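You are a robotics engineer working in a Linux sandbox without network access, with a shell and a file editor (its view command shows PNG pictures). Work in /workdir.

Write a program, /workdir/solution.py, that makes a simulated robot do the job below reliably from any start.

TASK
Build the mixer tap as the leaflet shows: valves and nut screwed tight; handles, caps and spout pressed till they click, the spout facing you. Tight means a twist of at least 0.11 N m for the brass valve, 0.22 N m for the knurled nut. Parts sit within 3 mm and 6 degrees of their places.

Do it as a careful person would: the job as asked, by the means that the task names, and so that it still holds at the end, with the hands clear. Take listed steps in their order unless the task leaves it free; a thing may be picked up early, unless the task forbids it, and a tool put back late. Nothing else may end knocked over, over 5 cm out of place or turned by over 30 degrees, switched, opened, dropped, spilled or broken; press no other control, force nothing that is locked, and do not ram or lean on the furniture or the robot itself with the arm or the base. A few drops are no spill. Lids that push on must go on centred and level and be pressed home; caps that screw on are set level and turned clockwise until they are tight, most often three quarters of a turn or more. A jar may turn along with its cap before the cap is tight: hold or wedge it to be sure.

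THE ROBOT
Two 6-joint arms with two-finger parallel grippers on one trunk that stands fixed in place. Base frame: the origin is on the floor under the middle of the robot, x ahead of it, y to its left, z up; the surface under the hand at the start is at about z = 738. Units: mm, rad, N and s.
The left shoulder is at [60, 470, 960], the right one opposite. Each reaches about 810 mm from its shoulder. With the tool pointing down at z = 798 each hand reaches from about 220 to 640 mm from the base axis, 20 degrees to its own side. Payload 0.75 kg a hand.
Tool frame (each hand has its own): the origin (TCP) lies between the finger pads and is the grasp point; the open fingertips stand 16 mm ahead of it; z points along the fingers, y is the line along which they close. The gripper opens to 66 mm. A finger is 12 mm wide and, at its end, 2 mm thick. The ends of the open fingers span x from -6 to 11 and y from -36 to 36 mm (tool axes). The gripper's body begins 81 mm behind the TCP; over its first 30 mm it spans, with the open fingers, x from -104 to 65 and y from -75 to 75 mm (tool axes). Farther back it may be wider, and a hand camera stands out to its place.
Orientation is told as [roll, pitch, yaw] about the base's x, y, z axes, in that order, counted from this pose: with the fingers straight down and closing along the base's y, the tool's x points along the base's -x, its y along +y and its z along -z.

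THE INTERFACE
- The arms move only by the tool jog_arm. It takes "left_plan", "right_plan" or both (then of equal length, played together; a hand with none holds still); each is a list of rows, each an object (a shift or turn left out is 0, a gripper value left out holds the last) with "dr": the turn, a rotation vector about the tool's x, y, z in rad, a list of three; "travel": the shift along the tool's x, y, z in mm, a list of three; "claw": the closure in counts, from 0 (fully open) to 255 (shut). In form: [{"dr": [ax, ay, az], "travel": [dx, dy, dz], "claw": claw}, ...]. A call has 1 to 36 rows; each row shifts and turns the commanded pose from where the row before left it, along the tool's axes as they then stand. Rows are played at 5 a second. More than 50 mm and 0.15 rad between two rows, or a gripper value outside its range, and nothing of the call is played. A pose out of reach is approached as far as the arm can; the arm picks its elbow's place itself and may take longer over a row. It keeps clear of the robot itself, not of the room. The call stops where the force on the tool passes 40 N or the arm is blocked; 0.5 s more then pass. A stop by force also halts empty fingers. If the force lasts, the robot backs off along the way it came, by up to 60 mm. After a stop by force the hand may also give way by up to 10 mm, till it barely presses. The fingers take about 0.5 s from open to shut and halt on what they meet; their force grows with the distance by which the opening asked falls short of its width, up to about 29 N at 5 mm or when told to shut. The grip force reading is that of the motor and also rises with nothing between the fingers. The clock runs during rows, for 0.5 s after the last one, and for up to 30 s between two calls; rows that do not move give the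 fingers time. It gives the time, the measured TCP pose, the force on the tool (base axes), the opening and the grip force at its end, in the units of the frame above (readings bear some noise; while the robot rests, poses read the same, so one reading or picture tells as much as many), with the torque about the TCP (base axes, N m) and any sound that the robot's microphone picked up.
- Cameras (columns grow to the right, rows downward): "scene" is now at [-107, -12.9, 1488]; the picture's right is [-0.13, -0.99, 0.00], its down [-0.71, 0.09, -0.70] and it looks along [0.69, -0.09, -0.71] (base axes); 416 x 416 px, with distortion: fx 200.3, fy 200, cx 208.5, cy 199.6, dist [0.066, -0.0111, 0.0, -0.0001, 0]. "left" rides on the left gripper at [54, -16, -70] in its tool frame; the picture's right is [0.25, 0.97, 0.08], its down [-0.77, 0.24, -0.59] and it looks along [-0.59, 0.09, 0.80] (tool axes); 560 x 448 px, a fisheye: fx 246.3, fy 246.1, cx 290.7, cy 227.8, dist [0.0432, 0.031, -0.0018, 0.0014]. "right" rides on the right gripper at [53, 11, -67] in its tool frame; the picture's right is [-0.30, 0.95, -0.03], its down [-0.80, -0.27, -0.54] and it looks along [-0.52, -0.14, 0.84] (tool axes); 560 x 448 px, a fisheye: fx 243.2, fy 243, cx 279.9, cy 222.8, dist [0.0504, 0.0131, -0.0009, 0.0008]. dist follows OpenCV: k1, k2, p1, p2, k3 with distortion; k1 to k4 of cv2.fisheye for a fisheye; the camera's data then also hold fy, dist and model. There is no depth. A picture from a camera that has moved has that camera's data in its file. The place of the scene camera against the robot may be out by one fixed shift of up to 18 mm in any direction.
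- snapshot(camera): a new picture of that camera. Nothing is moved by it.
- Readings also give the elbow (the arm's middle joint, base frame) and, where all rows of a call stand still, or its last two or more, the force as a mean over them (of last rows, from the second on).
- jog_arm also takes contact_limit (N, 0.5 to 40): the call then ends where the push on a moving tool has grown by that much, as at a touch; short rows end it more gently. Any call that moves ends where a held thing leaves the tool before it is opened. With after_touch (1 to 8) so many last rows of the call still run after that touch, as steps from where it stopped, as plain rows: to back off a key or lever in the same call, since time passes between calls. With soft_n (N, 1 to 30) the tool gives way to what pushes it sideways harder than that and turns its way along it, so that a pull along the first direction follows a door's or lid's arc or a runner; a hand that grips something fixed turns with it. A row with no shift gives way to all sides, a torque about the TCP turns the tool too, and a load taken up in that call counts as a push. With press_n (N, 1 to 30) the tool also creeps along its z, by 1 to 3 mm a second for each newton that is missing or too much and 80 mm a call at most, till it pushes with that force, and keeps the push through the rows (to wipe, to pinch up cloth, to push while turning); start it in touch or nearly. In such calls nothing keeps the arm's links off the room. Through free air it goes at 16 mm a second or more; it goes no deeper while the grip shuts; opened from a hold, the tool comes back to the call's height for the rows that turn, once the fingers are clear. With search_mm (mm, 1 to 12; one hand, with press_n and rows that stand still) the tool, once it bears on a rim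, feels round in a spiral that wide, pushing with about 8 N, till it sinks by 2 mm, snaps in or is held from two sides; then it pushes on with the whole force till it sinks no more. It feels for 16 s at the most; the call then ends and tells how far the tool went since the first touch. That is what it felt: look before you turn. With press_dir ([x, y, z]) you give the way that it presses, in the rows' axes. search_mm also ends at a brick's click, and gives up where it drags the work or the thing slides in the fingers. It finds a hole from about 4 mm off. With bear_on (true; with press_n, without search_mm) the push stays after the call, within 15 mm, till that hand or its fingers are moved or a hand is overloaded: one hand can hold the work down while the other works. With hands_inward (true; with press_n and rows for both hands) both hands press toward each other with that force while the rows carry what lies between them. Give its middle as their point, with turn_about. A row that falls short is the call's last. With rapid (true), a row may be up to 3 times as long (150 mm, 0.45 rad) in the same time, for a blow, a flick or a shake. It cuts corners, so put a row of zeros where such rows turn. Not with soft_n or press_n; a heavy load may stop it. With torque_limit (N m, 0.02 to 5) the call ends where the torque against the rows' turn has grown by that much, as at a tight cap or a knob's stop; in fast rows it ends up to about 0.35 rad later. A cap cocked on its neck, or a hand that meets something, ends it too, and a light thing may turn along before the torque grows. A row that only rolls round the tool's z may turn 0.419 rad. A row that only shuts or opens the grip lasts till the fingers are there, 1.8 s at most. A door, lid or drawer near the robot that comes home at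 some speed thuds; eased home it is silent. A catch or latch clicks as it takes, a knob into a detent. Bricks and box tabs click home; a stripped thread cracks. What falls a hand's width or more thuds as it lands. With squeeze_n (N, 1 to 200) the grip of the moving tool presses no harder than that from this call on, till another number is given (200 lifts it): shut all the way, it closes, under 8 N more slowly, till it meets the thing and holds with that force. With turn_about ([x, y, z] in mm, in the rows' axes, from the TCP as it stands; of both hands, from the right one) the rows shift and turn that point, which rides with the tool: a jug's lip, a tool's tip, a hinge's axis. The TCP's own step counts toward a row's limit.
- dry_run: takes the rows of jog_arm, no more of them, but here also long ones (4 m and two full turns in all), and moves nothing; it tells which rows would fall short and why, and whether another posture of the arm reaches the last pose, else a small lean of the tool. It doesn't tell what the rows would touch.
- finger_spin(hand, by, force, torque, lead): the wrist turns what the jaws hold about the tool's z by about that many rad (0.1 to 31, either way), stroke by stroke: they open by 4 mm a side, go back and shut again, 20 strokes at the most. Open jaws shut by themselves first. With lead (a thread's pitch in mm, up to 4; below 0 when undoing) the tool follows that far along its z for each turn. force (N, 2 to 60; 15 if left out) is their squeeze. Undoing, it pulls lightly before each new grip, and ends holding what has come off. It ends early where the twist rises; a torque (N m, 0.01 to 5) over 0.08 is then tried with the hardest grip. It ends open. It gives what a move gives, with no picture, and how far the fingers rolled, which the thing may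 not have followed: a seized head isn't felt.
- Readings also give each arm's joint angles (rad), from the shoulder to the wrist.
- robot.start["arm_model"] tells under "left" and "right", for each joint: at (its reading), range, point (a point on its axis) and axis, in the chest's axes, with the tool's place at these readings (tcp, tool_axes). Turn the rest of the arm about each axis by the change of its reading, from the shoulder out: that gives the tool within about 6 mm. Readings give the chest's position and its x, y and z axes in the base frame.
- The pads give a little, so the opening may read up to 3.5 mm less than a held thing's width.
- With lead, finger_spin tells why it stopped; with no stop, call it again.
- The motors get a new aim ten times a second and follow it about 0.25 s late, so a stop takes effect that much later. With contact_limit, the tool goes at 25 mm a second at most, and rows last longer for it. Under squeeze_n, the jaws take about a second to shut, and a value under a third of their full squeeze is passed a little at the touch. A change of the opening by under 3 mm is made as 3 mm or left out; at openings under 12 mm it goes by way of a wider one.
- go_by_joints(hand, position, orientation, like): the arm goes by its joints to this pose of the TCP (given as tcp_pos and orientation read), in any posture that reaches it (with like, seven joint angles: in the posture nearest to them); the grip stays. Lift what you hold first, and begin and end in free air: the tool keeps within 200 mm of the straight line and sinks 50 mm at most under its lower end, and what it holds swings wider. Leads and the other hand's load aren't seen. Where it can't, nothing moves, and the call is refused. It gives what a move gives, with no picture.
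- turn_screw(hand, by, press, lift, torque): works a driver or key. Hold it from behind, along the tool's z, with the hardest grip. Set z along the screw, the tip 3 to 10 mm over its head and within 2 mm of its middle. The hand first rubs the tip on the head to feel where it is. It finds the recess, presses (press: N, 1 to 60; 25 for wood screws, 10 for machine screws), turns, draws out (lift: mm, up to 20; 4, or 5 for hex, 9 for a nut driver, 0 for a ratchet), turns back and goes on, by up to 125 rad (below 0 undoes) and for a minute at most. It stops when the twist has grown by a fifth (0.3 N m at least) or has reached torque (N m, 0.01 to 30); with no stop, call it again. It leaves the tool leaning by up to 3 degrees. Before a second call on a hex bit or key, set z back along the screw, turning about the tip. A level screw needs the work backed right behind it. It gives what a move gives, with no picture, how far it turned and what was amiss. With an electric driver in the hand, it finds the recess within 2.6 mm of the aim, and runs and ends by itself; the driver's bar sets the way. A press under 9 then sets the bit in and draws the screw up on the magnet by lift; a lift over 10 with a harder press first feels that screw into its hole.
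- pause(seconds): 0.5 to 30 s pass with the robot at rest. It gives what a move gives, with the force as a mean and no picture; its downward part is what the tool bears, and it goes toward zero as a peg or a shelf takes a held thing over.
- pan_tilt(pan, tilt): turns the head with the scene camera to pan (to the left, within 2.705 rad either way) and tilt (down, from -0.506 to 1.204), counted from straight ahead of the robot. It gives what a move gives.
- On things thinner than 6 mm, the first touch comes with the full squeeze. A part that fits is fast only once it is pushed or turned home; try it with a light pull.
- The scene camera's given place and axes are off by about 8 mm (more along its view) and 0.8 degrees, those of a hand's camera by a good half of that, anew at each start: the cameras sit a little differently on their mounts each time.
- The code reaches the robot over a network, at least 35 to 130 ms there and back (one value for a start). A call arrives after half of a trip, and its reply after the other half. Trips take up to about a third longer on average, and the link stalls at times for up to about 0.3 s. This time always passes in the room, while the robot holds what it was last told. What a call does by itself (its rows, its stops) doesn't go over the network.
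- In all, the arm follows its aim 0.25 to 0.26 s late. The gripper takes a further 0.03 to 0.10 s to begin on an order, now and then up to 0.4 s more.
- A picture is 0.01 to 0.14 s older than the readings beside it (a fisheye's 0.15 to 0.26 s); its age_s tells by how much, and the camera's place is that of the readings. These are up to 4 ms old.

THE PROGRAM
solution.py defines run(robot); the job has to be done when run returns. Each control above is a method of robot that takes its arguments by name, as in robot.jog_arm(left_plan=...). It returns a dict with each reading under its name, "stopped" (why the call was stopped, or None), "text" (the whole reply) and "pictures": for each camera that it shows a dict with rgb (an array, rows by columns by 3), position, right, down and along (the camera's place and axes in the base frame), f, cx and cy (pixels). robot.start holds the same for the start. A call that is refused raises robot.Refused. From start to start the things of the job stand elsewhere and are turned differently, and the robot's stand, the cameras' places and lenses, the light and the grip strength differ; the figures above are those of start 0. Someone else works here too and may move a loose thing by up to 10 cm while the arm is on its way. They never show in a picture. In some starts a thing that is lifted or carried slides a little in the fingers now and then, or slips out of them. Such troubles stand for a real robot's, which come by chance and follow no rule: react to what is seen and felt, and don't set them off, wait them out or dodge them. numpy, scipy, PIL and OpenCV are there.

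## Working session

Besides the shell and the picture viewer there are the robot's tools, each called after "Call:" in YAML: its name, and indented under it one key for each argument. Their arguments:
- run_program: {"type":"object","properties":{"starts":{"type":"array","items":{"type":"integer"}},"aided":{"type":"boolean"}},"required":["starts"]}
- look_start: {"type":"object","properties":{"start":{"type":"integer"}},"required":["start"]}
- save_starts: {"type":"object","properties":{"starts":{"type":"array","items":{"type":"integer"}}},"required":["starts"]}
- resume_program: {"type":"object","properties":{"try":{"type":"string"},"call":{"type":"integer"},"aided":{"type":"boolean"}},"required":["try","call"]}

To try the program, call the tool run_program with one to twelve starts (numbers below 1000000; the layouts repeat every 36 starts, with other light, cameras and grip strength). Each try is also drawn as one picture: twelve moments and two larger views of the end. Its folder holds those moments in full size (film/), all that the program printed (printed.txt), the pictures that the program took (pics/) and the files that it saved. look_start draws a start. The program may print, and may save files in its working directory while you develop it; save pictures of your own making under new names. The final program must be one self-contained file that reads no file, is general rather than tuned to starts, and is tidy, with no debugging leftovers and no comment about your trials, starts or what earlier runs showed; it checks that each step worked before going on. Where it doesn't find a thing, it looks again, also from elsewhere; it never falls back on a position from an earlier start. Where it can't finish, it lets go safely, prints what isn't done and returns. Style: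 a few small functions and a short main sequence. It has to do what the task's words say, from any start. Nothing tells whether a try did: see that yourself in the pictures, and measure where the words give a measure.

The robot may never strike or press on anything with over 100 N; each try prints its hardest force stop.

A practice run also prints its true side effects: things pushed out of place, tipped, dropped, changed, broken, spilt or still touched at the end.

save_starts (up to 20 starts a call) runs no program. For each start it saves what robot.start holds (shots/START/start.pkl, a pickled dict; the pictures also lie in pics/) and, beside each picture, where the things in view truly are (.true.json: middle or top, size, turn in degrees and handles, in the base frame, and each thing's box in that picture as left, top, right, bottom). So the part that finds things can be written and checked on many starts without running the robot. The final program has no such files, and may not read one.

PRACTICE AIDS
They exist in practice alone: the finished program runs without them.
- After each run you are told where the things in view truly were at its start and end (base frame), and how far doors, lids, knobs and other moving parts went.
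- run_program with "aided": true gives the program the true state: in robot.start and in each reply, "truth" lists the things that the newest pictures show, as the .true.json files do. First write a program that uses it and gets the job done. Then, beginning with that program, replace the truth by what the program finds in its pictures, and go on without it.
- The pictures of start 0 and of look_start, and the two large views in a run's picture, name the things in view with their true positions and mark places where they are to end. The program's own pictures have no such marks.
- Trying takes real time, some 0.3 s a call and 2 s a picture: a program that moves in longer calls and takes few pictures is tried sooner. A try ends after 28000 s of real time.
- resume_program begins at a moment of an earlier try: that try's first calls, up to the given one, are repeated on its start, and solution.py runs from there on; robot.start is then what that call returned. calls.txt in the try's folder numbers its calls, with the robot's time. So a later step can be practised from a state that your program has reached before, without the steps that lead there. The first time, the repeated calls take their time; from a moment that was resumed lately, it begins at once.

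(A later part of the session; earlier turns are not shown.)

```bash
cd /workdir && cat runs/026_start25/out.txt | cut -c1-200 | head -230
```

```text
[8] calibrate 0.92
[16] calibrate 0.84
[17] overview True
[54] survey 18 [72. 68. 69. 69. 62. 72. 64. 63. 68. 69. 66. 67. 68. 68. 64. 56. 59. 64.] [425.6 -24.4 744.3  -1.6   1.  393.1  -3.5   4.8]
[54] == body t 74.8
[54] slide by [ -26.  -118.9] to [ 399.6 -143.3]
[80] slid [ 370.8 -113.7] -82.43 [ 403.4 -135.5] -93.23 [([371.0, -118.0], -83.0, 0), ([403.0, -138.0], -94.0, 0)]
[80] turn -7.62 from [-19.9 -33.8] to [-20. -40.] [ 364.6 -113.2] []
[88]    pull -10 [ -2.3  -3.7 -27.5] -0.05 53.4 [-1.8 -0.9 -6.5]
[89]    pull -14 [ -0.3  -1.  -29. ] -0.03 53.4 [-1.3 -0.9 -5.8]
[90]    pull -16 [ -1.5  -0.6 -28.6] 0.0 53.4 [-0.8 -1.4 -5.8]
[91]    pull -18 [  1.1   0.6 -30. ] -0.01 53.4 [-0.2 -0.7 -5.9]
[92]    pull -20 [  0.6  -0.2 -30.7] -0.02 53.4 [-0.2 -0.7 -6. ]
[93]    pull -22 [  1.9   2.3 -30.8] -0.03 53.4 [ 1.5  0.4 -4.6]
[94]    pull -22 [  5.    5.4 -31.5] 0.02 53.4 [ 2.2  2.2 -4.7]
[95]    >> jog_arm stopped in row 5 (right hand): the arm was blocked
[95]    pull -22 [-1.1 -1.9 -5.4] 0.01 53.4 [ 4.6  1.4 -7. ]
[102] carried [ 367.2 -113.5] -82.71 [ 403.4 -135.5] -93.24 [([368.0, -117.0], -83.0, 0), ([403.0, -138.0], -94.0, 0)]
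[102] turn -7.67 from [-19.9 -37.4] to [-20. -40.] [ 364.6 -113.2] []
[109]    pull -10 [  5.1   4.4 -19.2] 0.03 53.4 [-0.3  0.2 -7.1]
[110]    pull -14 [ -0.6  -1.9 -28.6] -0.04 53.4 [-2.5 -1.3 -6.1]
[111]    pull -16 [ -0.2   0.5 -29.6] -0.04 53.4 [-1.8 -0.2 -6.2]
[112]    pull -18 [ -0.9  -1.3 -30.6] 0.01 53.4 [-1.8 -0.3 -6.2]
[113]    pull -20 [ -0.7   0.  -30.3] -0.03 53.4 [-2.  -0.5 -6.1]
[114]    pull -22 [  0.7   0.2 -31.7] -0.01 53.4 [-0.4 -0.  -4.8]
[115]    pull -22 [  2.3   3.  -30. ] 0.02 53.4 [ 1.   0.4 -4.8]
[116]    pull -22 [  7.5   7.3 -31.4] 0.0 53.4 [ 3.   2.4 -4.7]
[117]    pull -22 [  5.4   5.4 -22. ] 0.36 53.4 [ 2.9  2.6 -6.8]
[118]    pull -22 [ 12.4  11.1 -20.6] 0.68 53.4 [ 3.3  3.2 -6.7]
[119]    >> jog_arm stopped in row 7 (right hand): the arm was blocked
[119]    pull -22 [-1.3 -1.4 -6. ] -0.06 53.4 [ 4.1  3.5 -6.5]
[126] carried [ 365.7 -112.4] -83.89 [ 403.6 -135.1] -93.24 [([366.0, -116.0], -84.0, 0), ([403.0, -138.0], -94.0, 0)]
[126] turn -6.5 from [-20.6 -39.1] to [-20. -40.] [ 364.7 -112.9] []
[133]    pull -10 [ -1.6  -0.8 -25.8] 0.03 53.4 [-1.5 -1.5 -6.3]
[134]    pull -14 [  0.8   1.7 -27.6] 0.03 53.4 [-1.3 -1.9 -6.2]
[135]    pull -16 [  0.6  -0.2 -29.7] 0.01 53.4 [-0.6 -1.1 -5.6]
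[136]    pull -18 [  2.    2.5 -28.7] 0.04 53.4 [-0.6 -1.  -5.6]
[137]    pull -20 [  3.5   3.4 -30.1] -0.03 53.4 [-0.1 -0.5 -5.7]
[138]    pull -22 [  0.3   1.5 -31.6] 0.02 53.4 [-0.6 -0.1 -5.7]
[139]    pull -22 [  4.9   5.6 -30.6] 0.03 53.4 [ 1.4  0.3 -4.7]
[140]    pull -22 [  6.3   6.8 -31.1] -0.04 53.4 [ 2.3  2.6 -4.8]
[141]    pull -22 [  8.9   8.4 -21.5] 0.37 53.4 [ 2.6  3.  -6.6]
[142]    pull -22 [  9.4   9.4 -18.5] 0.66 53.4 [ 3.1  3.8 -6.6]
[143]    pull -22 [ 10.   10.9 -17.2] 1.05 53.4 [ 3.6  4.5 -6.6]
[144]    pull -22 [  8.2   9.7 -20.5] 0.94 53.7 [ 3.5  4.8 -6.2]
[145]    pull -8 [ -8.4 -10.7  -8.6] 0.01 53.7 [ 0.3 -0.1  1. ]
[151] carried [ 364.7 -112. ] -85.59 [ 403.2 -135.4] -93.25 [([366.0, -116.0], -86.0, 0), ([403.0, -138.0], -94.0, 0)]
[151] == ring -80 t 234.3
[151] pick left cost 0.46 leans 10 10 ring [-170.8  -24.4    7.7] y-145 t0.0 T[-172.6  -26.3    8.1] y216 t0
[155]    refit 0.72 ring [-173.3  -26.7    7.8] y-145 t0.4 T[-172.6  -26.3    8.1] y216 t0
[158]    refit 0.74 ring [-173.4  -27.7    7.8] y-144 t0.5 T[-172.6  -26.3    8.1] y216 t0
[164]    got -0.63 [ 0.5  0.  -0.3  0.1 -0.2 -0.1]
[166]    hold 0.68 0.72 [ 2.5 -0.  17.4] ring [-79.3   1.2  99. ] y-151 t0.7 T[-78.7   1.5  97.8] y210 t0
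[168]    hold 0.68 0.69 [ 2.7 -0.  17.2] ring [-77.8  -0.4  65.7] y-150 t0.4 T[-77.8   0.4  65.5] y211 t0
[178]    lower -0.5 of 10.51 [ 1.4 -0.5 16.5] ring [-79.5   0.5  49.9] y-150 t0.2 T[-79.8   0.5  50.4] y211 t0
[182]    refit 0.63 ring [-79.9  -0.2  51.6] y-150 t0.3 T[-79.8   0.5  50.4] y211 t0
[182] == ring 80 t 295.0
[182] pick right cost 0.29 leans 0 0 ring [200.2 -86.7   7.7] y-8 t0.0 T[200.2 -84.7   8.1] y-8 t0
[186]    refit 0.61 ring [201.7 -87.7   8. ] y-8 t0.4 T[200.2 -84.7   8.1] y-8 t0
[188]    refit 0.64 ring [201.9 -89.5   8.1] y-9 t0.6 T[200.2 -84.7   8.1] y-8 t0
[193]    got -0.62 [-0.   0.  -0.8  0.   0.  -0. ]
[195]    hold 0.65 0.64 [ 0.9  0.  18.1] ring [79.7  3.6 95.8] y0 t0.2 T[80.1  4.5 94.7] y1 t1
[197]    hold 0.63 0.68 [ 1.  0. 18.] ring [79.2  0.5 66.1] y-0 t0.2 T[78.9  1.6 65.5] y0 t1
[206]    lower -0.68 of 10.51 [-1.7 -0.7 18.4] ring [79.8  0.8 49.7] y-0 t0.2 T[79.8  0.5 50.4] y1 t0
[206]    relax from [-1.7 -0.7 18.4] 0.0 44.4
[210]    refit 0.63 ring [79.9  0.3 50.9] y-0 t0.6 T[79.8  0.5 50.4] y1 t0
[210] == valve -80 t 349.7
[210] pick left cost 10.44 leans 40 50 valve [-152.7  -82.5   10.2] y-116 t90.0 T[-175.   -75.7    0. ] y246 t90
[214]    refit 0.46 valve [-151.6  -85.9    9.8] y-115 t89.4 T[-175.   -75.7    0. ] y246 t90
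[216]    refit 0.46 valve [-151.6  -85.9    9.7] y-115 t89.4 T[-175.   -75.7    0. ] y246 t90
[222]    got -1.18 [-0.  -0.  -0.1  0.1  0.1  0.1]
[225]    hold 0.51 0.66 [14.6  0.3 24. ] valve [-81.4  -0.4  92.6] y44 t1.1 T[-81.9  -0.3  93.7] y45 t1
[227]    hold 0.56 0.66 [14.3  0.4 25. ] valve [-77.6   0.6  67.4] y45 t2.4 T[-78.7   1.5  68.5] y45 t1
[235]    lower -1.22 of 3.57 [1.1 1.2 7.6] valve [-79.8  -0.4  56.1] y45 t0.3 T[-79.8  -0.5  57.4] y47 t0
[239]    refit 0.49 valve [-79.7  -0.1  56.6] y45 t0.7 T[-79.8  -0.5  57.4] y47 t0
[251]    roll 0.3 -1.73 tw 0.01 23.7 [-0.2 -0.5  5.3]
[252]    roll 4.27 2.54 tw 0.07 23.7 [-0.2 -4.7  7.6]
[259]    roll 0.3 -2.4 tw 0.06 23.7 [0.8 2.2 8.7]
[260]    roll 4.94 2.54 tw 0.05 23.7 [ 3.   3.7 12.3]
[269]    roll 0.3 -2.4 tw 0.05 23.7 [-2.2 -4.6  8. ]
[270]    roll 4.94 2.53 tw -0.01 23.7 [3.2 1.7 8.4]
[277]    roll 0.3 -2.41 tw 0.01 23.7 [ 0.1 -1.2  7. ]
[278]    roll 4.95 2.54 tw 0.02 23.7 [3.  3.  3.9]
[287]    roll 0.3 -2.4 tw 0.06 23.7 [ 2.9  1.2 15.2]
[288]    >> jog_arm stopped in row 15 (right hand): the torque grew by the amount asked
[288]    roll 4.94 -0.66 tw -0.18 20.7 [1.4 4.4 3.4]
[289]    roll 0.04 -0.67 tw 0.19 20.7 [2.3 2.6 4.7]
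[290]    roll 0.04 -0.63 tw 0.24 20.7 [2.7 3.4 1.8]
[291]    roll 0.04 -0.59 tw 0.19 20.7 [2.  3.5 1.2]
[292]    roll 0.04 -0.56 tw 0.22 20.7 [-0.9 -1.2  0.9]
[293]    roll 0.04 -0.53 tw 0.26 20.7 [1.8 2.  1.7]
[303]    >> jog_arm stopped in row 3 (right hand): the torque grew by the amount asked
[303]    roll 0.3 -2.61 tw -0.12 21.0 [1.6 2.8 1.4]
[304]    roll 0.04 -2.6 tw 0.28 20.7 [1.4 3.  6.4]
[308]    refit 0.58 valve [-80.2   0.1  51.8] y-161 t0.4 T[-79.8  -0.5  51.4] y229 t0
[308] == valve 80 t 559.2
[308] relay to [ 41.3 128.1  11. ] y85 t90.0 cpu 14.77
[308] pick right cost 0.66 leans 10 10 valve [203.4 177.1  11.2] y7 t90.0 T[204.6 152.4   0. ] y8 t90
[311]    refit 0.43 valve [201.9 180.1  10.3] y7 t88.9 T[204.6 152.4   0. ] y8 t90
[316]    refit 0.42 valve [201.9 180.3  10.2] y7 t88.8 T[204.6 152.4   0. ] y8 t90
[325]    got -1.21 [ 0.  -0.6 -0.  -0.1 -0.1 -0. ]
[327]    hold 0.44 0.74 [-17.3  -0.4  14.6] valve [ 41.3 128.3  44.9] y85 t89.9 T[ 68.3 124.5  34.3] y86 t91
[331]    lower -1.65 of 3 [ 3.6  3.  14.6] valve [ 38.  130.5   9.2] y85 t90.3 T[ 65.4 126.8   0. ] y86 t90
[334] pick right cost 9.88 leans 40 50 valve [ 40.3 129.3  10.8] y85 t90.0 T[ 65.4 126.8   0. ] y86 t90
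[337]    refit 0.43 valve [ 40.2 130.3  11.2] y85 t90.6 T[ 65.4 126.8   0. ] y86 t90
[339]    refit 0.45 valve [ 39.8 130.1  11.1] y85 t90.3 T[ 65.4 126.8   0. ] y86 t90
[345]    got -1.2 [-0.  -0.9  1.  -0.2  0.1 -0.2]
[347]    hold 0.41 0.66 [-10.4  -0.1  23.6] valve [82.9 -4.5 93.1] y-0 t3.5 T[82.6 -3.8 92.7] y1 t2
[349]    hold 0.44 0.6 [-12.    0.4  22.4] valve [80.3  1.5 64.4] y1 t2.3 T[80.8 -0.6 64.5] y1 t2
[359]    lower 0.17 of 3.57 [7.9 4.2 9.3] valve [79.5  1.  57.6] y-0 t0.1 T[79.8 -0.5 57.4] y0 t0
[363]    refit 0.5 valve [79.9 -0.7 57.4] y1 t1.5 T[79.8 -0.5 57.4] y0 t0
[372]    roll 0.3 -2.26 tw 0.04 24.0 [-0.9 -0.8  6.4]
[373]    roll 4.8 2.54 tw 0.04 24.0 [-0.1 -2.1  5.5]
[381]    roll 0.3 -2.4 tw -0.02 23.7 [1.9 2.6 3. ]
[382]    roll 4.95 2.55 tw 0.03 23.7 [3.9 1.5 0.7]
[392]    roll 0.3 -2.4 tw 0.06 23.7 [ 2.   0.2 13.3]
[393]    roll 4.94 2.54 tw 0.02 23.7 [ 5.   2.1 12.7]
[400]    roll 0.3 -2.41 tw 0.03 23.7 [0.5 0.1 9.3]
[401]    roll 4.95 2.54 tw 0.01 23.7 [3.9 3.  2.7]
[411]    roll 0.3 -2.4 tw 0.03 23.7 [ 1.6  1.3 10.4]
[412]    >> jog_arm stopped in row 8 (right hand): the torque grew by the amount asked
[412]    roll 4.94 -1.52 tw -0.18 23.1 [1.1 2.2 6.3]
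[413]    roll 0.04 -1.51 tw -0.06 23.1 [0.5 0.5 5.4]
[414]    roll 0.04 -1.48 tw -0.12 22.8 [1.4 0.1 6.9]
[415]    roll 0.04 -1.44 tw -0.06 22.5 [-0.1 -1.3  6.3]
[416]    roll 0.04 -1.41 tw -0.03 22.2 [-1.  -1.1  3.7]
[417]    roll 0.04 -1.37 tw -0.02 21.6 [-0.8 -2.1  3.1]
[418]    roll 0.04 -1.33 tw -0.01 21.3 [-2.5 -3.1  2.1]
[419]    roll 0.04 -1.3 tw 0.03 21.0 [-1.1 -4.4  2. ]
[420]    roll 0.04 -1.28 tw 0.07 21.0 [-2.9 -3.7  1.3]
[421]    roll 0.04 -1.24 tw 0.15 21.0 [ 1.2 -0.5  5.5]
[422]    roll 0.04 -1.2 tw 0.19 20.7 [2.7 0.8 4.6]
[432]    >> jog_arm stopped in row 3 (right hand): the torque grew by the amount asked
[432]    roll 0.3 -2.19 tw -0.21 20.7 [1.9 2.6 6.6]
[433]    roll 0.04 -2.19 tw 0.17 20.7 [-1.   0.7  5.1]
[434]    roll 0.04 -2.16 tw 0.2 20.7 [-0.4 -0.6  2.2]
[435]    roll 0.04 -2.13 tw 0.22 20.7 [-1.2 -2.2  2.6]
[436]    roll 0.04 -2.09 tw 0.27 20.7 [-0.4 -1.7  2.7]
[437]    roll 0.04 -2.06 tw 0.31 20.7 [ 0.8 -1.1  6.5]
[441]    refit 0.64 valve [79.7 -0.1 51.1] y153 t0.9 T[79.8  0.5 51.4] y184 t0
[441] == cover -80 t 846.1
[441] pick right cost 0.0 leans 0 0 cover [191.   72.3  -0.8] y-106 t0.0 T[190.1  74.6   0. ] y255 t0
[444]    refit 0.62 cover [191.7  74.5  -1.3] y-106 t0.3 T[190.1  74.6   0. ] y255 t0
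[447]    refit 0.55 cover [192.4  74.6  -1.3] y-106 t0.4 T[190.1  74.6   0. ] y255 t0
[452]    got -0.07 [-0.8 -0.5  0.1 -0.3  0.2 -0.1]
[454]    hold 0.58 0.66 [ 1.2  0.  26.6] cover [-80.2   2.6 117.7] y-75 t0.8 T[-80.6   3.6 117.9] y-75 t1
[456]    hold 0.53 0.61 [ 0.9  0.2 26.9] cover [-80.8  -0.8  85. ] y-75 t0.3 T[-80.8  -0.4  85.7] y-74 t1
[464]    lower -0.97 of 21.31 [ 2.2  2.5 15.6] cover [-79.8   1.1  58.5] y-75 t0.5 T[-79.7   1.5  59.5] y-74 t0
[468]    refit 0.51 cover [-79.7   0.4  58.8] y-75 t1.6 T[-80.7   1.6  59.5] y-74 t0
[468] == cover 80 t 899.5
[468] pick left cost 14.39 leans 40 40 cover [-318.6  178.2   -0.8] y-42 t0.0 T[-321.2  174.     0. ] y-41 t0
[472]    refit 0.63 cover [-320.2  175.2   -0.8] y-42 t0.9 T[-321.2  174.     0. ] y-41 t0
[477]    refit 0.59 cover [-320.2  175.4   -0.8] y-42 t1.0 T[-321.2  174.     0. ] y-41 t0
[488]    got -0.09 [-0.8 -0.  -1.2 -0.1  0.  -0.2]
[491]    hold 0.64 0.71 [-10.4  -0.1  24. ] cover [ 72.9   3.2 105.2] y29 t2.2 T[ 73.    4.  103.8] y31 t1
[493]    hold 0.63 0.69 [-10.3  -0.2  24. ] cover [75.5  5.3 82. ] y30 t0.8 T[75.2  5.9 80.6] y32 t1
[503]    lower 1.14 of 21.31 [  5.1 -12.    3.8] cover [80.2  0.2 60.7] y30 t0.4 T[78.8  0.5 59.5] y32 t1
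[507]    refit 0.65 cover [79.2  0.1 59.1] y30 t1.1 T[79.8  0.5 59.5] y32 t0
[507] == bush 0 t 995.5
[507] pick left cost 4.59 leans 30 30 bush [-503.6  151.4  -13.1] y116 t0.0 T[-504.9  147.4  -12.1] y117 t0
[511]    locate failed 0.0 [(0, 0.0), (0, 0.0)]
[511]    locate failed 0.0 [(0, 0.0), (0, 0.0)]
[511]    refit 0.49 bush [-505.5  149.1  -13.3] y116 t0.3 T[-504.9  147.4  -12.1] y117 t0
[513]    locate failed 0.0 [(0, 0.0), (0, 0.0)]
[513]    locate failed 0.0 [(0, 0.0), (0, 0.0)]
[513]    refit 0.47 bush [-505.5  148.8  -13.4] y116 t0.4 T[-504.9  147.4  -12.1] y117 t0
[517]    got -1.13 [-1.3 -0.6 -0.2  0.2  0.3  0. ]
[519]    hold 0.57 0.68 [12.9  0.2 30.7] bush [ -1.9  -1.3 118.9] y-0 t0.5 T[ -2.    0.1 119.9] y-1 t1
[521]    hold 0.6 0.69 [13.   0.1 30.6] bush [-2.8  0.9 88.2] y0 t0.4 T[-2.9  2.2 88.7] y0 t1
[531]    lower 2.09 of 7.93 [-4.3  8.3  5.5] bush [ 0.4 -0.3 78.7] y-0 t0.1 T[ 0.1  1.  79.6] y-1 t1
[535]    refit 0.64 bush [ 0.1 -0.3 78.8] y-0 t0.6 T[ 0.1  1.  79.6] y-1 t1
[548]    >> jog_arm stopped in row 3 (right hand): the force on the tool passed its limit at 41 N (the readings are from after the stop)
[548]    push False [-1.7 -0.5  3. ] 
[553]    refit 0.24 bush [ 0.4 -0.3 74.3] y0 t0.7 T[ 0.  -0.  64.5] y-1 t0
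[553] !! the bush is not on the tap; trying again
[595] survey 18 [68. 70. 71. 71. 66. 71. 63. 68. 64. 64. 64. 65. 71. 68. 64. 60. 64. 67.] [ 404.6 -135.2  745.4   -1.6    1.   366.5 -113.6   -1.5]
[595] == bush 0 t 1149.3
[595] pick right cost 0.0 leans 0 0 bush [-0.4  0.1 64.8] y-1 t0.0 T[ 0.  -0.  64.5] y-1 t0
[598]    refit 0.79 bush [ 0.7 -1.1 64.7] y-2 t0.4 T[ 0.  -0.  64.5] y-1 t0
[600]    refit 0.71 bush [ 1.1 -1.2 64.6] y-2 t0.5 T[ 0.  -0.  64.5] y-1 t0
[604]    got -2.03 [ 0.8 -0.8  0.6  0.1  0.  -0.5]
[606]    hold 0.44 0.7 [-2.1  0.4 35.6] bush [ -2.9   2.8 119.8] y0 t6.9 T[ -2.7   4.2 114.9] y2 t12
[608]    hold 0.65 0.7 [-5.1  0.1 35.3] bush [-2.2  1.9 88.7] y0 t6.0 T[-0.9  2.1 86.7] y1 t6
[619]    lower 1.44 of 7.93 [-3.3 -3.1  6.6] bush [-0.2  0.1 78. ] y-0 t0.1 T[ 0.1  1.  78.6] y1 t1
[623]    refit 0.78 bush [-0.2  0.2 78.4] y0 t1.3 T[ 0.1  1.  78.6] y1 t1
[636]    >> jog_arm stopped in row 2 (right hand): the force on the tool passed its limit at 43 N (the readings are from after the stop)
[636]    push False [-1.  -0.2  3.1] 
[641]    refit 0.8 bush [ 0.4 -1.  64.5] y-0 t1.6 T[ 0.  -0.  64.5] y1 t0
[641] == nut 0 t 1223.6
[641] pick right cost 0.46 leans 10 10 nut [-28.1 125.3  -0. ] y48 t0.0 T[-28.7 124.2   0. ] y49 t0
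[644]    refit 0.52 nut [-27.  124.1   0.1] y48 t0.6 T[-28.7 124.2   0. ] y49 t0
[646]    refit 0.47 nut [-26.1 124.1   0.1] y48 t0.6 T[-28.7 124.2   0. ] y49 t0
[650]    got -2.05 [-0.4 -1.6 -0.1 -0.5 -0.  -0.1]
[652]    hold 0.54 0.61 [ 4.  -0.3 23.5] nut [  0.4  -0.1 122.9] y60 t0.3 T[  0.1   1.  122.9] y61 t1
[654]    hold 0.57 0.61 [ 4.  -0.3 23.4] nut [-1.7 -1.2 98.8] y60 t0.1 T[-1.   0.1 98.8] y61 t1
[663]    lower -0.87 of 14.77 [-4.7 -3.7 18. ] nut [ 0.1 -1.  76.7] y60 t0.3 T[ 0.  -0.  77.6] y61 t0
[663]    relax from [-4.7 -3.7 18. ] 0.0 40.2
[667]    refit 0.61 nut [-0.3 -1.1 76.7] y60 t0.8 T[ 0.  -0.  77.6] y61 t0
[676]    roll 0.3 -2.1 tw 0.01 41.4 [2.1 1.7 6.1]
[677]    roll 4.65 2.53 tw 0.07 41.4 [ 1.4 -0.5 10.9]
[685]    roll 0.3 -2.41 tw 0.07 41.4 [2.1 3.5 8.7]
[686]    roll 4.95 2.54 tw 0.03 41.4 [-0.6 -1.4  9.6]
[694]    roll 0.3 -2.4 tw 0.05 41.4 [-0.1 -0.5 12.7]
[695]    roll 4.94 2.53 tw 0.01 41.4 [2.1 2.1 4.3]
[703]    roll 0.3 -2.41 tw 0.03 41.4 [ 3.   2.5 15.2]
[704]    roll 4.95 2.54 tw 0.06 41.4 [2.6 1.2 5. ]
[712]    roll 0.3 -2.42 tw 0.05 41.4 [ 0.8  0.3 12.8]
[713]    >> jog_arm stopped in row 25 (right hand): the torque grew by the amount asked
[713]    roll 4.94 0.87 tw -0.16 40.2 [0.1 0.1 1.1]
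[714]    roll 0.04 0.86 tw 0.22 40.2 [-1.6 -1.9 -1.5]
[715]    roll 0.04 0.89 tw 0.29 40.2 [-1.6 -2.1 -1.9]
[716]    roll 0.04 0.92 tw 0.4 40.2 [-2.2 -1.3 -2.1]
[717]    roll 0.04 0.94 tw 0.43 40.2 [-1.7 -2.3 -2.4]
[727]    >> jog_arm stopped in row 2 (right hand): the torque grew by the amount asked
[727]    roll 0.3 -2.17 tw -0.33 40.5 [-2.5 -1.2  0.5]
[728]    roll 0.04 -2.17 tw 0.04 40.2 [-1.8 -1.9 -0.1]
[729]    roll 0.04 -2.16 tw 0.4 40.2 [3.  2.2 0.5]
[730]    roll 0.04 -2.14 tw 0.57 40.2 [0.8 1.3 1.4]
[734]    refit 0.56 nut [-0.4  0.1 71.1] y105 t0.8 T[ 0.  -0.  71.6] y122 t0
[734] == handle -80 t 1412.1
[734] pick left cost 0.5 leans 10 10 handle [-225.3  116.7   -0.3] y-112 t0.0 T[-224.4  113.7    0. ] y249 t0
[739]    refit 0.49 handle [-227.   115.4   -0.3] y-112 t0.1 T[-224.4  113.7    0. ] y249 t0
[742]    refit 0.48 handle [-226.5  116.5   -0.3] y-113 t0.1 T[-224.4  113.7    0. ] y249 t0
[751]    >> jog_arm stopped in row 9 (left hand): the held thing left the tool
[751] !! the arm met something; trying again
[792] survey 18 [72. 71. 70. 71. 65. 72. 65. 66. 68. 71. 68. 68. 69. 67. 65. 58. 63. 67.] [ 404.7 -135.3  745.5   -1.6    1.   366.7 -113.7   -1.5]
[792] == handle -80 t 1519.3
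[792] pick left cost 0.5 leans 10 10 handle [-230.   109.9   -0.3] y-112 t0.0 T[-229.8  109.     0. ] y248 t0
[796]    refit 0.53 handle [-232.4  108.5   -0.3] y-114 t0.3 T[-229.8  109.     0. ] y248 t0
[798]    refit 0.5 handle [-230.9  107.6   -0.3] y-115 t0.3 T[-229.8  109.     0. ] y248 t0
```

View /workdir/runs/026_start25/film.png

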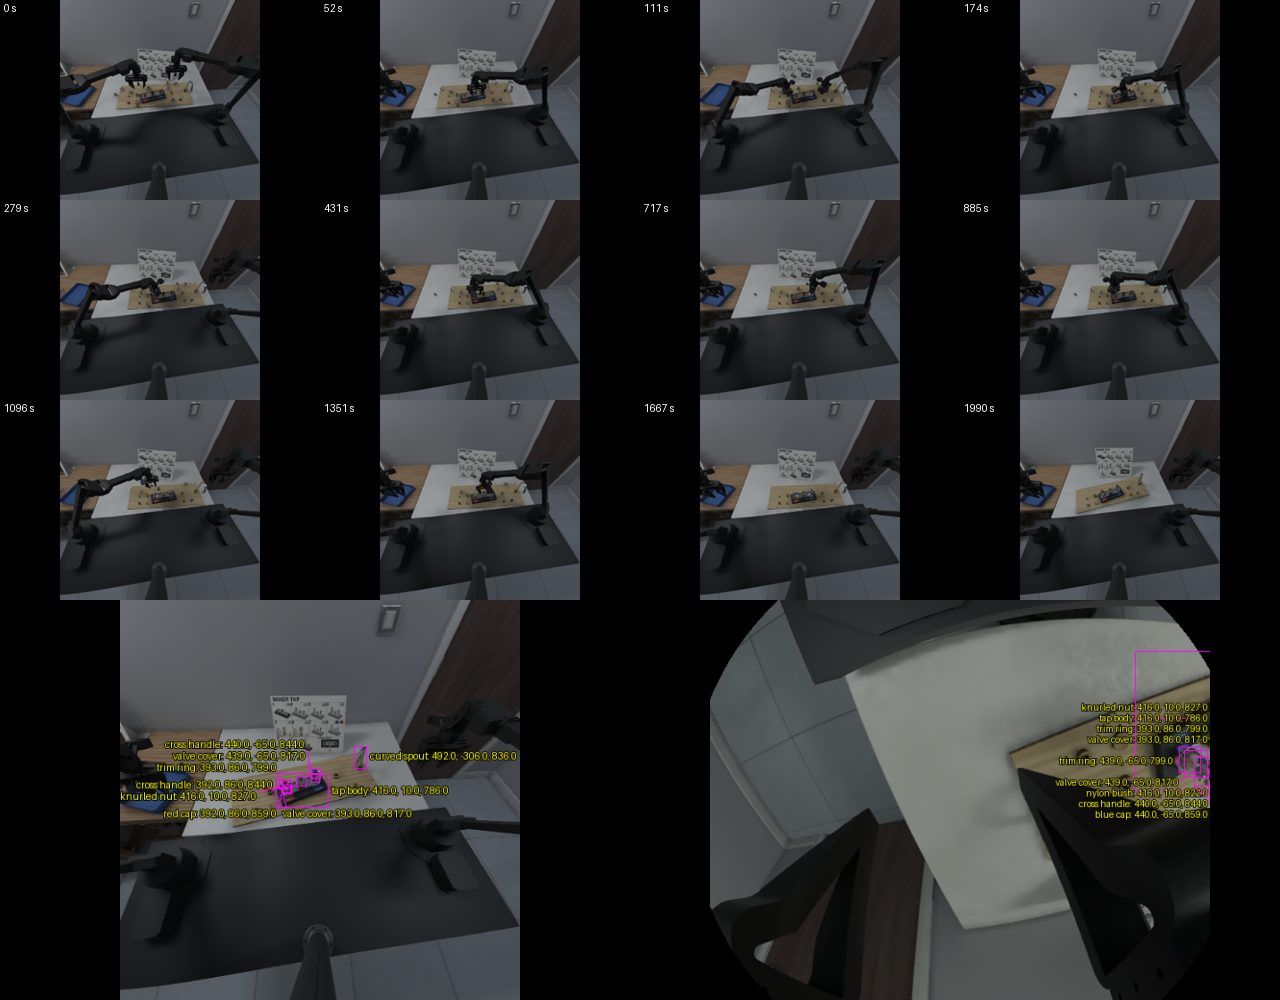

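```bash
cd /workdir && cat runs/026_start25/out.txt | cut -c1-170 | tail -n +231 | grep -v "   hold" 
```

```text
[809]    got -0.39 [ 1.2 -1.1  0.5 -0.  -0.2 -0.1]
[822]    lower -0.87 of 15.37 [ 3.8 -7.2 15.7] handle [-79.2  -0.1  88.6] y-90 t0.3 T[-79.8   0.5  88.7] y-93 t0
[827]    >> jog_arm heard: snap
[827]    push True [ 1.6 -4.5 33.7] handle [-79.2  -0.   87.2] y-90 t0.4 T[-79.8   0.5  87.7] y-93 t0
[827]    relax from [ 1.6 -4.5 33.7] -0.05 23.4
[831]    refit 0.42 handle [-80.2   0.1  86.9] y-91 t0.9 T[-79.8   0.5  87.7] y-93 t0
[831] == handle 80 t 1599.9
[831] pick right cost 0.01 leans 0 0 handle [298.4 130.1  -0.3] y-57 t0.0 T[297.1 131.8   0. ] y-57 t0
[835]    refit 0.5 handle [297.3 132.6  -0.2] y-56 t0.1 T[297.1 131.8   0. ] y-57 t0
[837]    refit 0.43 handle [297.3 132.6  -0.2] y-58 t0.2 T[297.1 131.8   0. ] y-57 t0
[842]    got -0.4 [-0.2  0.1  1.8  0.   0.1  0.4]
[856]    lower -0.74 of 15.37 [-2.4 -1.7 14.9] handle [79.9 -0.2 88.8] y0 t0.2 T[79.8  0.5 88.7] y0 t0
[859]    >> jog_arm heard: snap
[859]    push True [-2.1 -2.2 19.8] handle [80.2 -0.5 87.7] y0 t0.4 T[79.8  0.5 87.7] y0 t0
[859]    relax from [-2.1 -2.2 19.8] -0.02 23.4
[863]    refit 0.39 handle [79.7  0.2 86.2] y3 t0.3 T[79.8  0.5 87.7] y0 t0
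[863] == cap -80 t 1660.8
[863] pick left cost 0.58 leans 10 10 cap [-256.2  -15.8    6.7] y-9 t0.0 T[-255.   -20.6    7.1] y-8 t0
[867]    refit 0.65 cap [-258.1  -22.1    6.8] y-8 t0.3 T[-255.   -20.6    7.1] y-8 t0
[869]    refit 0.61 cap [-258.7  -23.5    6.9] y-8 t0.3 T[-255.   -20.6    7.1] y-8 t0
[875]    got -0.93 [-0.5 -0.8 -0.5 -0.   0.1  0. ]
[885]    lower 2.28 of 3.67 [-1.6  2.7  7.7] cap [-79.2  -0.  112.1] y-30 t0.3 T[-78.7   1.5 111.9] y-29 t1
[897]    lower 0.03 of 3.67 [-2.1  2.5 11.2] cap [-80.3  -0.6 109.8] y-30 t0.2 T[-79.8   0.5 109.8] y-29 t1
[900]    >> jog_arm heard: snap
[900]    push True [ 3.4 -5.8 19.7] cap [-80.2  -1.  108.4] y-30 t0.2 T[-79.8   0.5 108.8] y-29 t1
[900]    relax from [ 3.4 -5.8 19.7] 0.0 19.5
[904]    refit 0.71 cap [-80.1  -0.7 108. ] y-30 t0.9 T[-79.8   0.5 108.8] y-29 t0
[904] == cap 80 t 1742.7
[904] pick right cost 1.83 leans 20 20 cap [278.9 -96.4   6.7] y-8 t0.0 T[279.3 -94.3   7.1] y-8 t0
[908]    refit 0.76 cap [281.8 -97.7   6.9] y-9 t0.3 T[279.3 -94.3   7.1] y-8 t0
[910]    refit 0.68 cap [282.1 -97.9   7. ] y-9 t0.3 T[279.3 -94.3   7.1] y-8 t0
[914]    got -0.93 [-0.3  0.2 -0.2 -0.  -0.1 -0.1]
[922]    lower 1.91 of 3.67 [-4.4 -4.  10.5] cap [ 79.    0.2 111.7] y-30 t0.1 T[ 79.8   0.5 109.8] y-32 t0
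[929]    lower 1.49 of 3.67 [ 1.   0.8 16.2] cap [ 79.7  -0.7 111.3] y-30 t0.1 T[ 79.8   0.5 109.8] y-33 t0
[932]    >> jog_arm heard: snap
[932]    push True [ 5.2  4.4 17.9] cap [ 79.7  -0.5 110.9] y-30 t0.2 T[ 79.8   0.5 108.8] y-33 t0
[932]    relax from [ 5.2  4.4 17.9] 0.0 19.5
[936]    refit 0.76 cap [ 79.   -0.3 111.1] y-30 t1.1 T[ 79.8   0.5 108.8] y-33 t0
[936] == spout 0 t 1803.3
[936] pick right cost 0.4 leans 7 10 spout [369.6   9.2   5.5] y-8 t2.9 T[363.8 -41.6  -3. ] y-7 t3
[939]    refit 0.42 spout [378.4   6.6   5.5] y-8 t2.2 T[363.8 -41.6  -3. ] y-7 t3
[941]    refit 0.32 spout [376.    2.9   5.5] y-8 t2.4 T[363.8 -41.6  -3. ] y-7 t3
[941] !! the spout is not where it was; trying again
[979]    locate failed 0.13 [(63, 0.15), (0, 0.0)]
[983] survey 17 [73. 70. 70. 69. 65. 69. 64. 67. 69. 65. 66. 68. 53. 47. 45. 61. 65.] [ 503.4  -99.6  745.2   -1.4    1.   367.  -111.8   -1.5]
[983] == spout 0 t 1880.1
[983] pick right cost 0.47 leans 7 10 spout [340.4 196.2   5.5] y6 t2.9 T[326.5 -20.7  -3. ] y-58 t3
[986]    refit 0.26 spout [347.5 184.1   5.4] y13 t2.2 T[326.5 -20.7  -3. ] y-58 t3
[986] !! the spout is not where it was; trying again
[1022]    locate failed 0.14 [(228, 0.15), (33, 0.06)]
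[1024]    locate failed 0.07 [(62, 0.08), (0, 0.0)]
[1026]    locate failed 0.19 [(167, 0.2), (0, 0.0)]
[1028]    locate failed 0.31 [(106, 0.37), (22, 0.08)]
[1028] survey 14 [57. 47. 50. 54. 55. 51. 70. 73. 67. 54. 63. 61. 62. 60.] [ 503.7 -100.2  745.2   -1.4    1.   460.9  -86.    -1.2]
[1028] == spout 0 t 1959.9
[1028] pick right cost 3.91 leans 13 10 spout [372.2   6.7   5.5] y-8 t2.9 T[326.9 -19.9  -4. ] y-54 t3
[1031]    locate failed 0.2 [(342, 0.12), (203, 0.34)]
[1031]    locate failed 0.38 [(342, 0.37), (203, 0.4)]
[1031]    refit 0.05 spout [387.    9.    5.5] y8 t2.6 T[326.9 -19.9  -4. ] y-54 t3
[1031] !! the spout is not where it was; trying again
[1035] == spout 0 t 1977.4
[1035] !! no spout is in sight; trying again
[1039] == spout 0 t 1981.8
[1039] !! no spout is in sight; trying again
[1039] !! Stopped: it failed five times. Not done: spout
[1041] END t 1989.6 cpu 114.6
```

```bash
cd /workdir && cat runs/026_start21/out.txt | cut -c1-170 | grep -v -E "   (hold|roll 0.04|got)" | awk '!/refit/ || $3<0.45' | head -190
```

```text
[8] calibrate 0.93
[16] calibrate 0.84
[17] overview True
[54] survey 18 [60. 68. 68. 65. 58. 64. 60. 68. 72. 72. 75. 70. 74. 73. 70. 59. 73. 72.] [533.1  26.8 747.4  -1.6   1.  510.9  54.4   6.2]
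[54] == body t 73.7
[54] slide by [-98.2 111.6] to [434.8 138.4]
[82] slid [416.9 159.5] -4.09 [440.1 132. ] -90.12 [([414.0, 159.0], -3.0, 0), ([438.0, 133.0], -90.0, 0)]
[82] turn -85.18 from [-27.5 -23.3] to [-10. -10.] [430.2 142. ] []
[90]    pull -10 [ -2.6   3.2 -27.7] -0.01 53.2 [-1.9  0.9 -5.6]
[91]    pull -14 [  1.9  -2.6 -27.8] 0.03 53.2 [-0.7  0.1 -5.2]
[92]    pull -16 [  0.1   0.3 -28.9] 0.02 53.2 [-0.8  0.3 -5.2]
[93]    pull -18 [  3.7  -3.1 -29.2] 0.0 53.2 [-0.8 -0.1 -5.2]
[94]    pull -20 [  1.3  -1.1 -31.5] 0.01 53.2 [-0.8 -0.1 -5.2]
[95]    pull -22 [  1.1  -0.9 -31.6] 0.07 53.2 [-0.4 -0.4 -5.6]
[96]    pull -22 [ -7.1   5.5 -24.5] 0.03 53.2 [ 5.5 -3.3  9.7]
[97]    pull -22 [ -7.8   6.3 -23.9] 0.08 53.2 [ 5.2 -5.1 11.8]
[98]    pull -22 [ -4.9   4.5 -24.9] 0.04 53.2 [ 5.  -6.4  9.2]
[99]    pull -22 [ -1.6   0.8 -24.6] 0.05 53.2 [ 4.5 -6.1  8.4]
[100]    pull -22 [  1.4  -1.9 -25.3] 0.08 53.2 [ 4.5 -6.1  7.6]
[101]    pull -22 [  0.7  -1.2 -24.4] 0.0 53.2 [ 3.5 -4.1  6.5]
[102]    pull -8 [-2.1  4.3  7.2] 0.01 53.2 [0.7 2.3 2.3]
[108] carried [428.9 144.8] -88.89 [438.3 133. ] -89.89 [([427.0, 146.0], -88.0, 0), ([438.0, 133.0], -90.0, 0)]
[108] == ring -80 t 181.1
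[108] pick left cost 0.0 leans 0 0 ring [-178.2  -76.5    7.8] y38 t0.0 T[-177.6  -71.7    8.1] y37 t0
[134]    lower -1.28 of 10.46 [ 0.  -0.5 15.8] ring [-79.9   1.   49.2] y30 t0.5 T[-79.9   1.8  51.6] y30 t0
[138] == ring 80 t 237.5
[138] pick left cost 0.46 leans 10 10 ring [202.3 -90.3   7.8] y-2 t0.0 T[200.3 -90.    8.1] y-2 t0
[160]    lower 3.99 of 10.46 [-2.   2.9 14.5] ring [79.7 -0.2 54.4] y15 t0.1 T[80.   0.2 49.6] y15 t11
[164] == valve -80 t 285.9
[164] pick left cost 16.57 leans 30 60 valve [-217.1   71.    11.3] y55 t90.0 T[-193.3   59.4    0. ] y53 t90
[185]    lower -0.05 of 3.56 [ 2.9  0.4 10.3] valve [-80.2   0.1  57.3] y30 t0.2 T[-79.9   0.8  58.7] y30 t0
[201]    roll 0.3 -1.85 tw 0.02 23.8 [ 1.5 -0.1  6.7]
[202]    roll 4.39 2.54 tw 0.06 23.8 [-1.2 -0.7  9.7]
[210]    roll 0.3 -2.42 tw 0.09 23.8 [-3.5  0.3  5.7]
[211]    roll 4.95 2.54 tw 0.06 23.8 [ 0.4 -0.1 13.3]
[220]    roll 0.3 -2.4 tw 0.04 23.8 [ 1.  -0.2  5.2]
[221]    roll 4.94 2.54 tw 0.04 23.8 [-0.9 -0.5  4. ]
[228]    roll 0.3 -2.42 tw -0.02 23.8 [ 2.1 -1.7 15.6]
[229]    roll 4.95 2.55 tw -0.02 23.8 [ 4.2 -2.3  8.7]
[236]    roll 0.3 -2.39 tw -0.02 23.8 [-0.2 -1.2  6.1]
[237]    >> jog_arm stopped in row 8 (left hand): the torque grew by the amount asked
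[237]    roll 4.93 -1.6 tw -0.2 20.8 [ 1.2 -0.9  4.5]
[250]    >> jog_arm stopped in row 3 (left hand): the torque grew by the amount asked
[250]    roll 0.3 -2.52 tw -0.18 20.8 [-0.4  0.9 -0.7]
[257] == valve 80 t 478.0
[257] relay to [226.5 109.7  11. ] y-1 t90.0 cpu 5.44
[257] pick right cost 2.62 leans 20 20 valve [300.1 -20.3  11.3] y-118 t90.0 T[274.9 -12.6   0. ] y241 t90
[277]    lower -1.46 of 3 [-6.6 -6.   9.9] valve [228.3 110.1   9.6] y-1 t90.1 T[223.5  81.3   0. ] y-1 t90
[280] pick right cost 10.34 leans 40 50 valve [229.  109.6  11.1] y-1 t90.0 T[222.5  81.3   0. ] y-1 t90
[303]    lower -0.85 of 3.56 [-2.7 -1.3  9.4] valve [80.   0.3 56.6] y-165 t0.5 T[79.9 -0.8 58.7] y195 t0
[320]    roll 0.3 -1.82 tw 0.03 23.8 [ 0.  -0.8  4.1]
[321]    roll 4.36 2.54 tw 0.03 23.8 [-1.2 -0.1  7.5]
[331]    roll 0.3 -2.41 tw 0.02 23.8 [ 4.  -5.1 14. ]
[332]    roll 4.95 2.54 tw 0.03 23.8 [-3.4  1.8  3.1]
[341]    roll 0.3 -2.4 tw 0.02 23.8 [ 0.7 -1.7  6. ]
[342]    roll 4.95 2.55 tw -0.03 23.8 [ 5.8 -5.8 12.2]
[349]    roll 0.3 -2.39 tw 0.02 23.8 [-1.2  1.4  5.4]
[350]    roll 4.94 2.55 tw 0.0 23.8 [ 1.1 -3.5  2.5]
[357]    roll 0.3 -2.41 tw 0.06 23.8 [-0.7 -2.   5.8]
[358]    >> jog_arm stopped in row 8 (left hand): the torque grew by the amount asked
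[358]    roll 4.95 -1.58 tw -0.24 20.8 [ 3.3 -2.   5.9]
[369] == cover -80 t 729.8
[369] pick left cost 0.0 leans 0 0 cover [-138.9  117.3    0.3] y-176 t0.0 T[-137.6  118.2    0. ] y184 t0
[396]    lower -1.24 of 21.23 [-3.2  1.  12.8] cover [-79.8   0.2  58.3] y180 t0.2 T[-79.9   0.8  59.7] y179 t0
[400] == cover 80 t 791.9
[400] pick left cost 0.0 leans 0 0 cover [106.  -92.2   0.3] y-132 t0.0 T[104.1 -91.7   0. ] y228 t0
[425]    lower -1.38 of 21.23 [ 5.4 -3.3 15.8] cover [80.4  0.9 58.1] y-120 t0.4 T[80.   0.2 59.7] y240 t0
[429] == bush 0 t 847.8
[429] pick left cost 0.0 leans 0 0 bush [-364.1  -49.4    0.3] y-129 t0.0 T[-364.8  -40.9    0. ] y230 t0
[456]    lower 1.46 of 7.9 [ 1.  -0.8 11.1] bush [ 0.3  0.7 78. ] y-180 t0.3 T[ 0.   1.  77.9] y179 t1
[474]    >> jog_arm stopped in row 3 (left hand): the force on the tool passed its limit at 41 N (the readings are from after the stop)
[474]    push False [-1.8  0.5  5.7] 
[479] == nut 0 t 939.0
[479] pick left cost 0.0 leans 0 0 nut [-355.     8.8    0.1] y53 t0.0 T[-355.9   13.4    0. ] y52 t0
[501]    lower -1.83 of 14.73 [-11.2   7.9  10. ] nut [-0.1 -0.8 75.7] y-0 t0.1 T[ 0.   0.  77.9] y-1 t0
[516]    roll 0.3 -2.51 tw 0.06 41.3 [ 1.9 -1.7  8.6]
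[517]    roll 5.05 2.54 tw 0.07 41.3 [-0.3 -1.2  4.3]
[524]    roll 0.3 -2.42 tw 0.03 41.3 [-0.5 -0.7  7.1]
[525]    roll 4.95 2.53 tw 0.04 41.3 [-0.8 -0.1  6.9]
[535]    roll 0.3 -2.41 tw 0.0 41.3 [-1.5  0.9  7.9]
[536]    roll 4.94 2.53 tw 0.01 41.3 [ 1.8 -2.2  4.1]
[546]    roll 0.3 -2.42 tw 0.04 41.0 [-2.5  0.4  9.1]
[547]    roll 4.95 2.54 tw 0.0 40.5 [ 4.6 -4.3  2.2]
[555]    roll 0.3 -2.4 tw 0.04 40.5 [-2.   0.6  7.1]
[556]    >> jog_arm stopped in row 17 (left hand): the torque grew by the amount asked
[556]    roll 4.94 -0.12 tw -0.24 40.2 [ 1.  -1.3  4.4]
[566] == handle -80 t 1123.0
[566] pick left cost 0.04 leans 0 0 handle [-344.   110.1   -0.2] y168 t0.0 T[-343.2  115.2    0. ] y167 t0
[583]    >> jog_arm stopped in row 8 (left hand): the held thing left the tool
[583] !! the arm met something; trying again
[624] survey 18 [70. 71. 70. 66. 60. 67. 63. 62. 72. 72. 74. 75. 72. 63. 70. 67. 66. 74.] [440.9 132.2 748.5  -1.6   1.  430.6 146.6  -1.6]
[624] == handle -80 t 1228.6
[624] pick left cost 0.01 leans 0 0 handle [-203.6   71.3   -0.2] y127 t0.0 T[-203.9   74.9    0. ] y126 t0
[647]    lower 0.55 of 15.32 [-1.4  2.3 15.5] handle [-80.5  -0.4  90.1] y90 t0.2 T[-79.9   0.8  89. ] y98 t0
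[649]    >> jog_arm heard: snap
[649]    push True [ 3.4 -0.9 16. ] handle [-80.9  -0.6  88.9] y90 t0.2 T[-79.9   0.8  89. ] y98 t0
[653]    refit 0.4 handle [-80.4   0.1  87.9] y92 t0.7 T[-79.9   0.8  89. ] y98 t0
[653] == handle 80 t 1283.2
[653] pick right cost 12.52 leans 30 30 handle [311.7 126.8  -0.2] y21 t0.0 T[313.  120.7   0. ] y20 t0
[670] !! the fingers missed the handle; trying again
[712] survey 18 [70. 73. 70. 67. 58. 68. 63. 62. 72. 66. 74. 74. 72. 64. 69. 66. 71. 76.] [441.1 132.1 748.6  -1.6   1.  430.7 146.7  -1.5]
[712] == handle 80 t 1397.2
[712] pick right cost 5.65 leans 30 30 handle [307.2 131.3  -0.2] y1 t0.0 T[307.1 128.    0. ] y0 t0
[715]    refit 0.09 handle [305.6 142.2  -0.1] y-2 t0.1 T[236.8  55.5   0. ] y2 t0
[715] !! the handle is not where it was; trying again
[757] survey 18 [71. 73. 71. 67. 60. 68. 63. 62. 72. 66. 74. 74. 71. 73. 68. 67. 69. 75.] [441.1 132.2 748.5  -1.6   1.  430.8 146.7  -1.5]
[757] == handle 80 t 1476.6
[757] pick right cost 5.25 leans 30 30 handle [237.6  58.1  -0.2] y3 t0.0 T[236.8  55.5   0. ] y2 t0
[778]    lower -1.01 of 15.32 [-3.4 -3.2 12.5] handle [80.1 -0.2 88.5] y90 t0.5 T[80.   0.2 89. ] y89 t0
[782]    >> jog_arm heard: snap
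[782]    push True [ 1.7  4.4 26.6] handle [80.2 -0.6 87.7] y90 t0.7 T[80.   0.2 89. ] y90 t0
[782]    relax from [ 1.7  4.4 26.6] 0.03 23.2
[786] == cap -80 t 1529.8
[786] pick left cost 0.0 leans 0 0 cap [-257.4  -79.2    7.8] y98 t0.0 T[-258.8  -76.     7.1] y97 t0
[806]    >> jog_arm heard: snap
[809]    lower -1.13 of 3.66 [-2.9  0.1 17.9] cap [-80.   -0.9 108.7] y90 t0.2 T[-79.9   0.8 109.3] y89 t1
[818]    >> jog_arm stopped in row 2 (left hand): the force on the tool passed its limit at 44 N (the readings are from after the stop)
[818]    push False [-1.6  0.6  2. ] cap [-80.1  -1.3 107.3] y90 t0.1 T[-79.9   0.8 109.3] y89 t0
[839]    push False [ 1.2  0.2 34.8] 
[839]    relax from [ 1.2  0.2 34.8] -0.02 4.9
[844] !! the cap is not fast; trying again
[848] == cap -80 t 1631.8
[865]    push False [ 4.8 -3.2 39.2] 
[865]    relax from [ 4.8 -3.2 39.2] -0.04 5.7
[866]    >> jog_arm stopped in row 1 (left hand): the force on the tool passed its limit at 41 N (the readings are from after the stop)
[870] !! the cap is not fast; trying again
[874] == cap -80 t 1669.7
[888]    >> jog_arm stopped in row 1 (left hand): the force on the tool passed its limit at 42 N (the readings are from after the stop)
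[888]    push False [-0.5  0.8  2. ] 
[893] !! the cap is not fast; trying again
[897] == cap -80 t 1698.7
[911]    >> jog_arm stopped in row 3 (left hand): the force on the tool passed its limit at 40 N (the readings are from after the stop)
[911]    push False [-1.7  1.5  1.3] 
[916] !! the cap is not fast; trying again
[920] == cap -80 t 1729.5
[933]    >> jog_arm stopped in row 3 (left hand): the force on the tool passed its limit at 42 N (the readings are from after the stop)
[933]    push False [-3.2  1.5  2.8] 
[938] !! the cap is not fast; trying again
[938] !! Stopped: it failed five times. Not done: cap, cap, spout
[940] END t 1759.0 cpu 76.82
```

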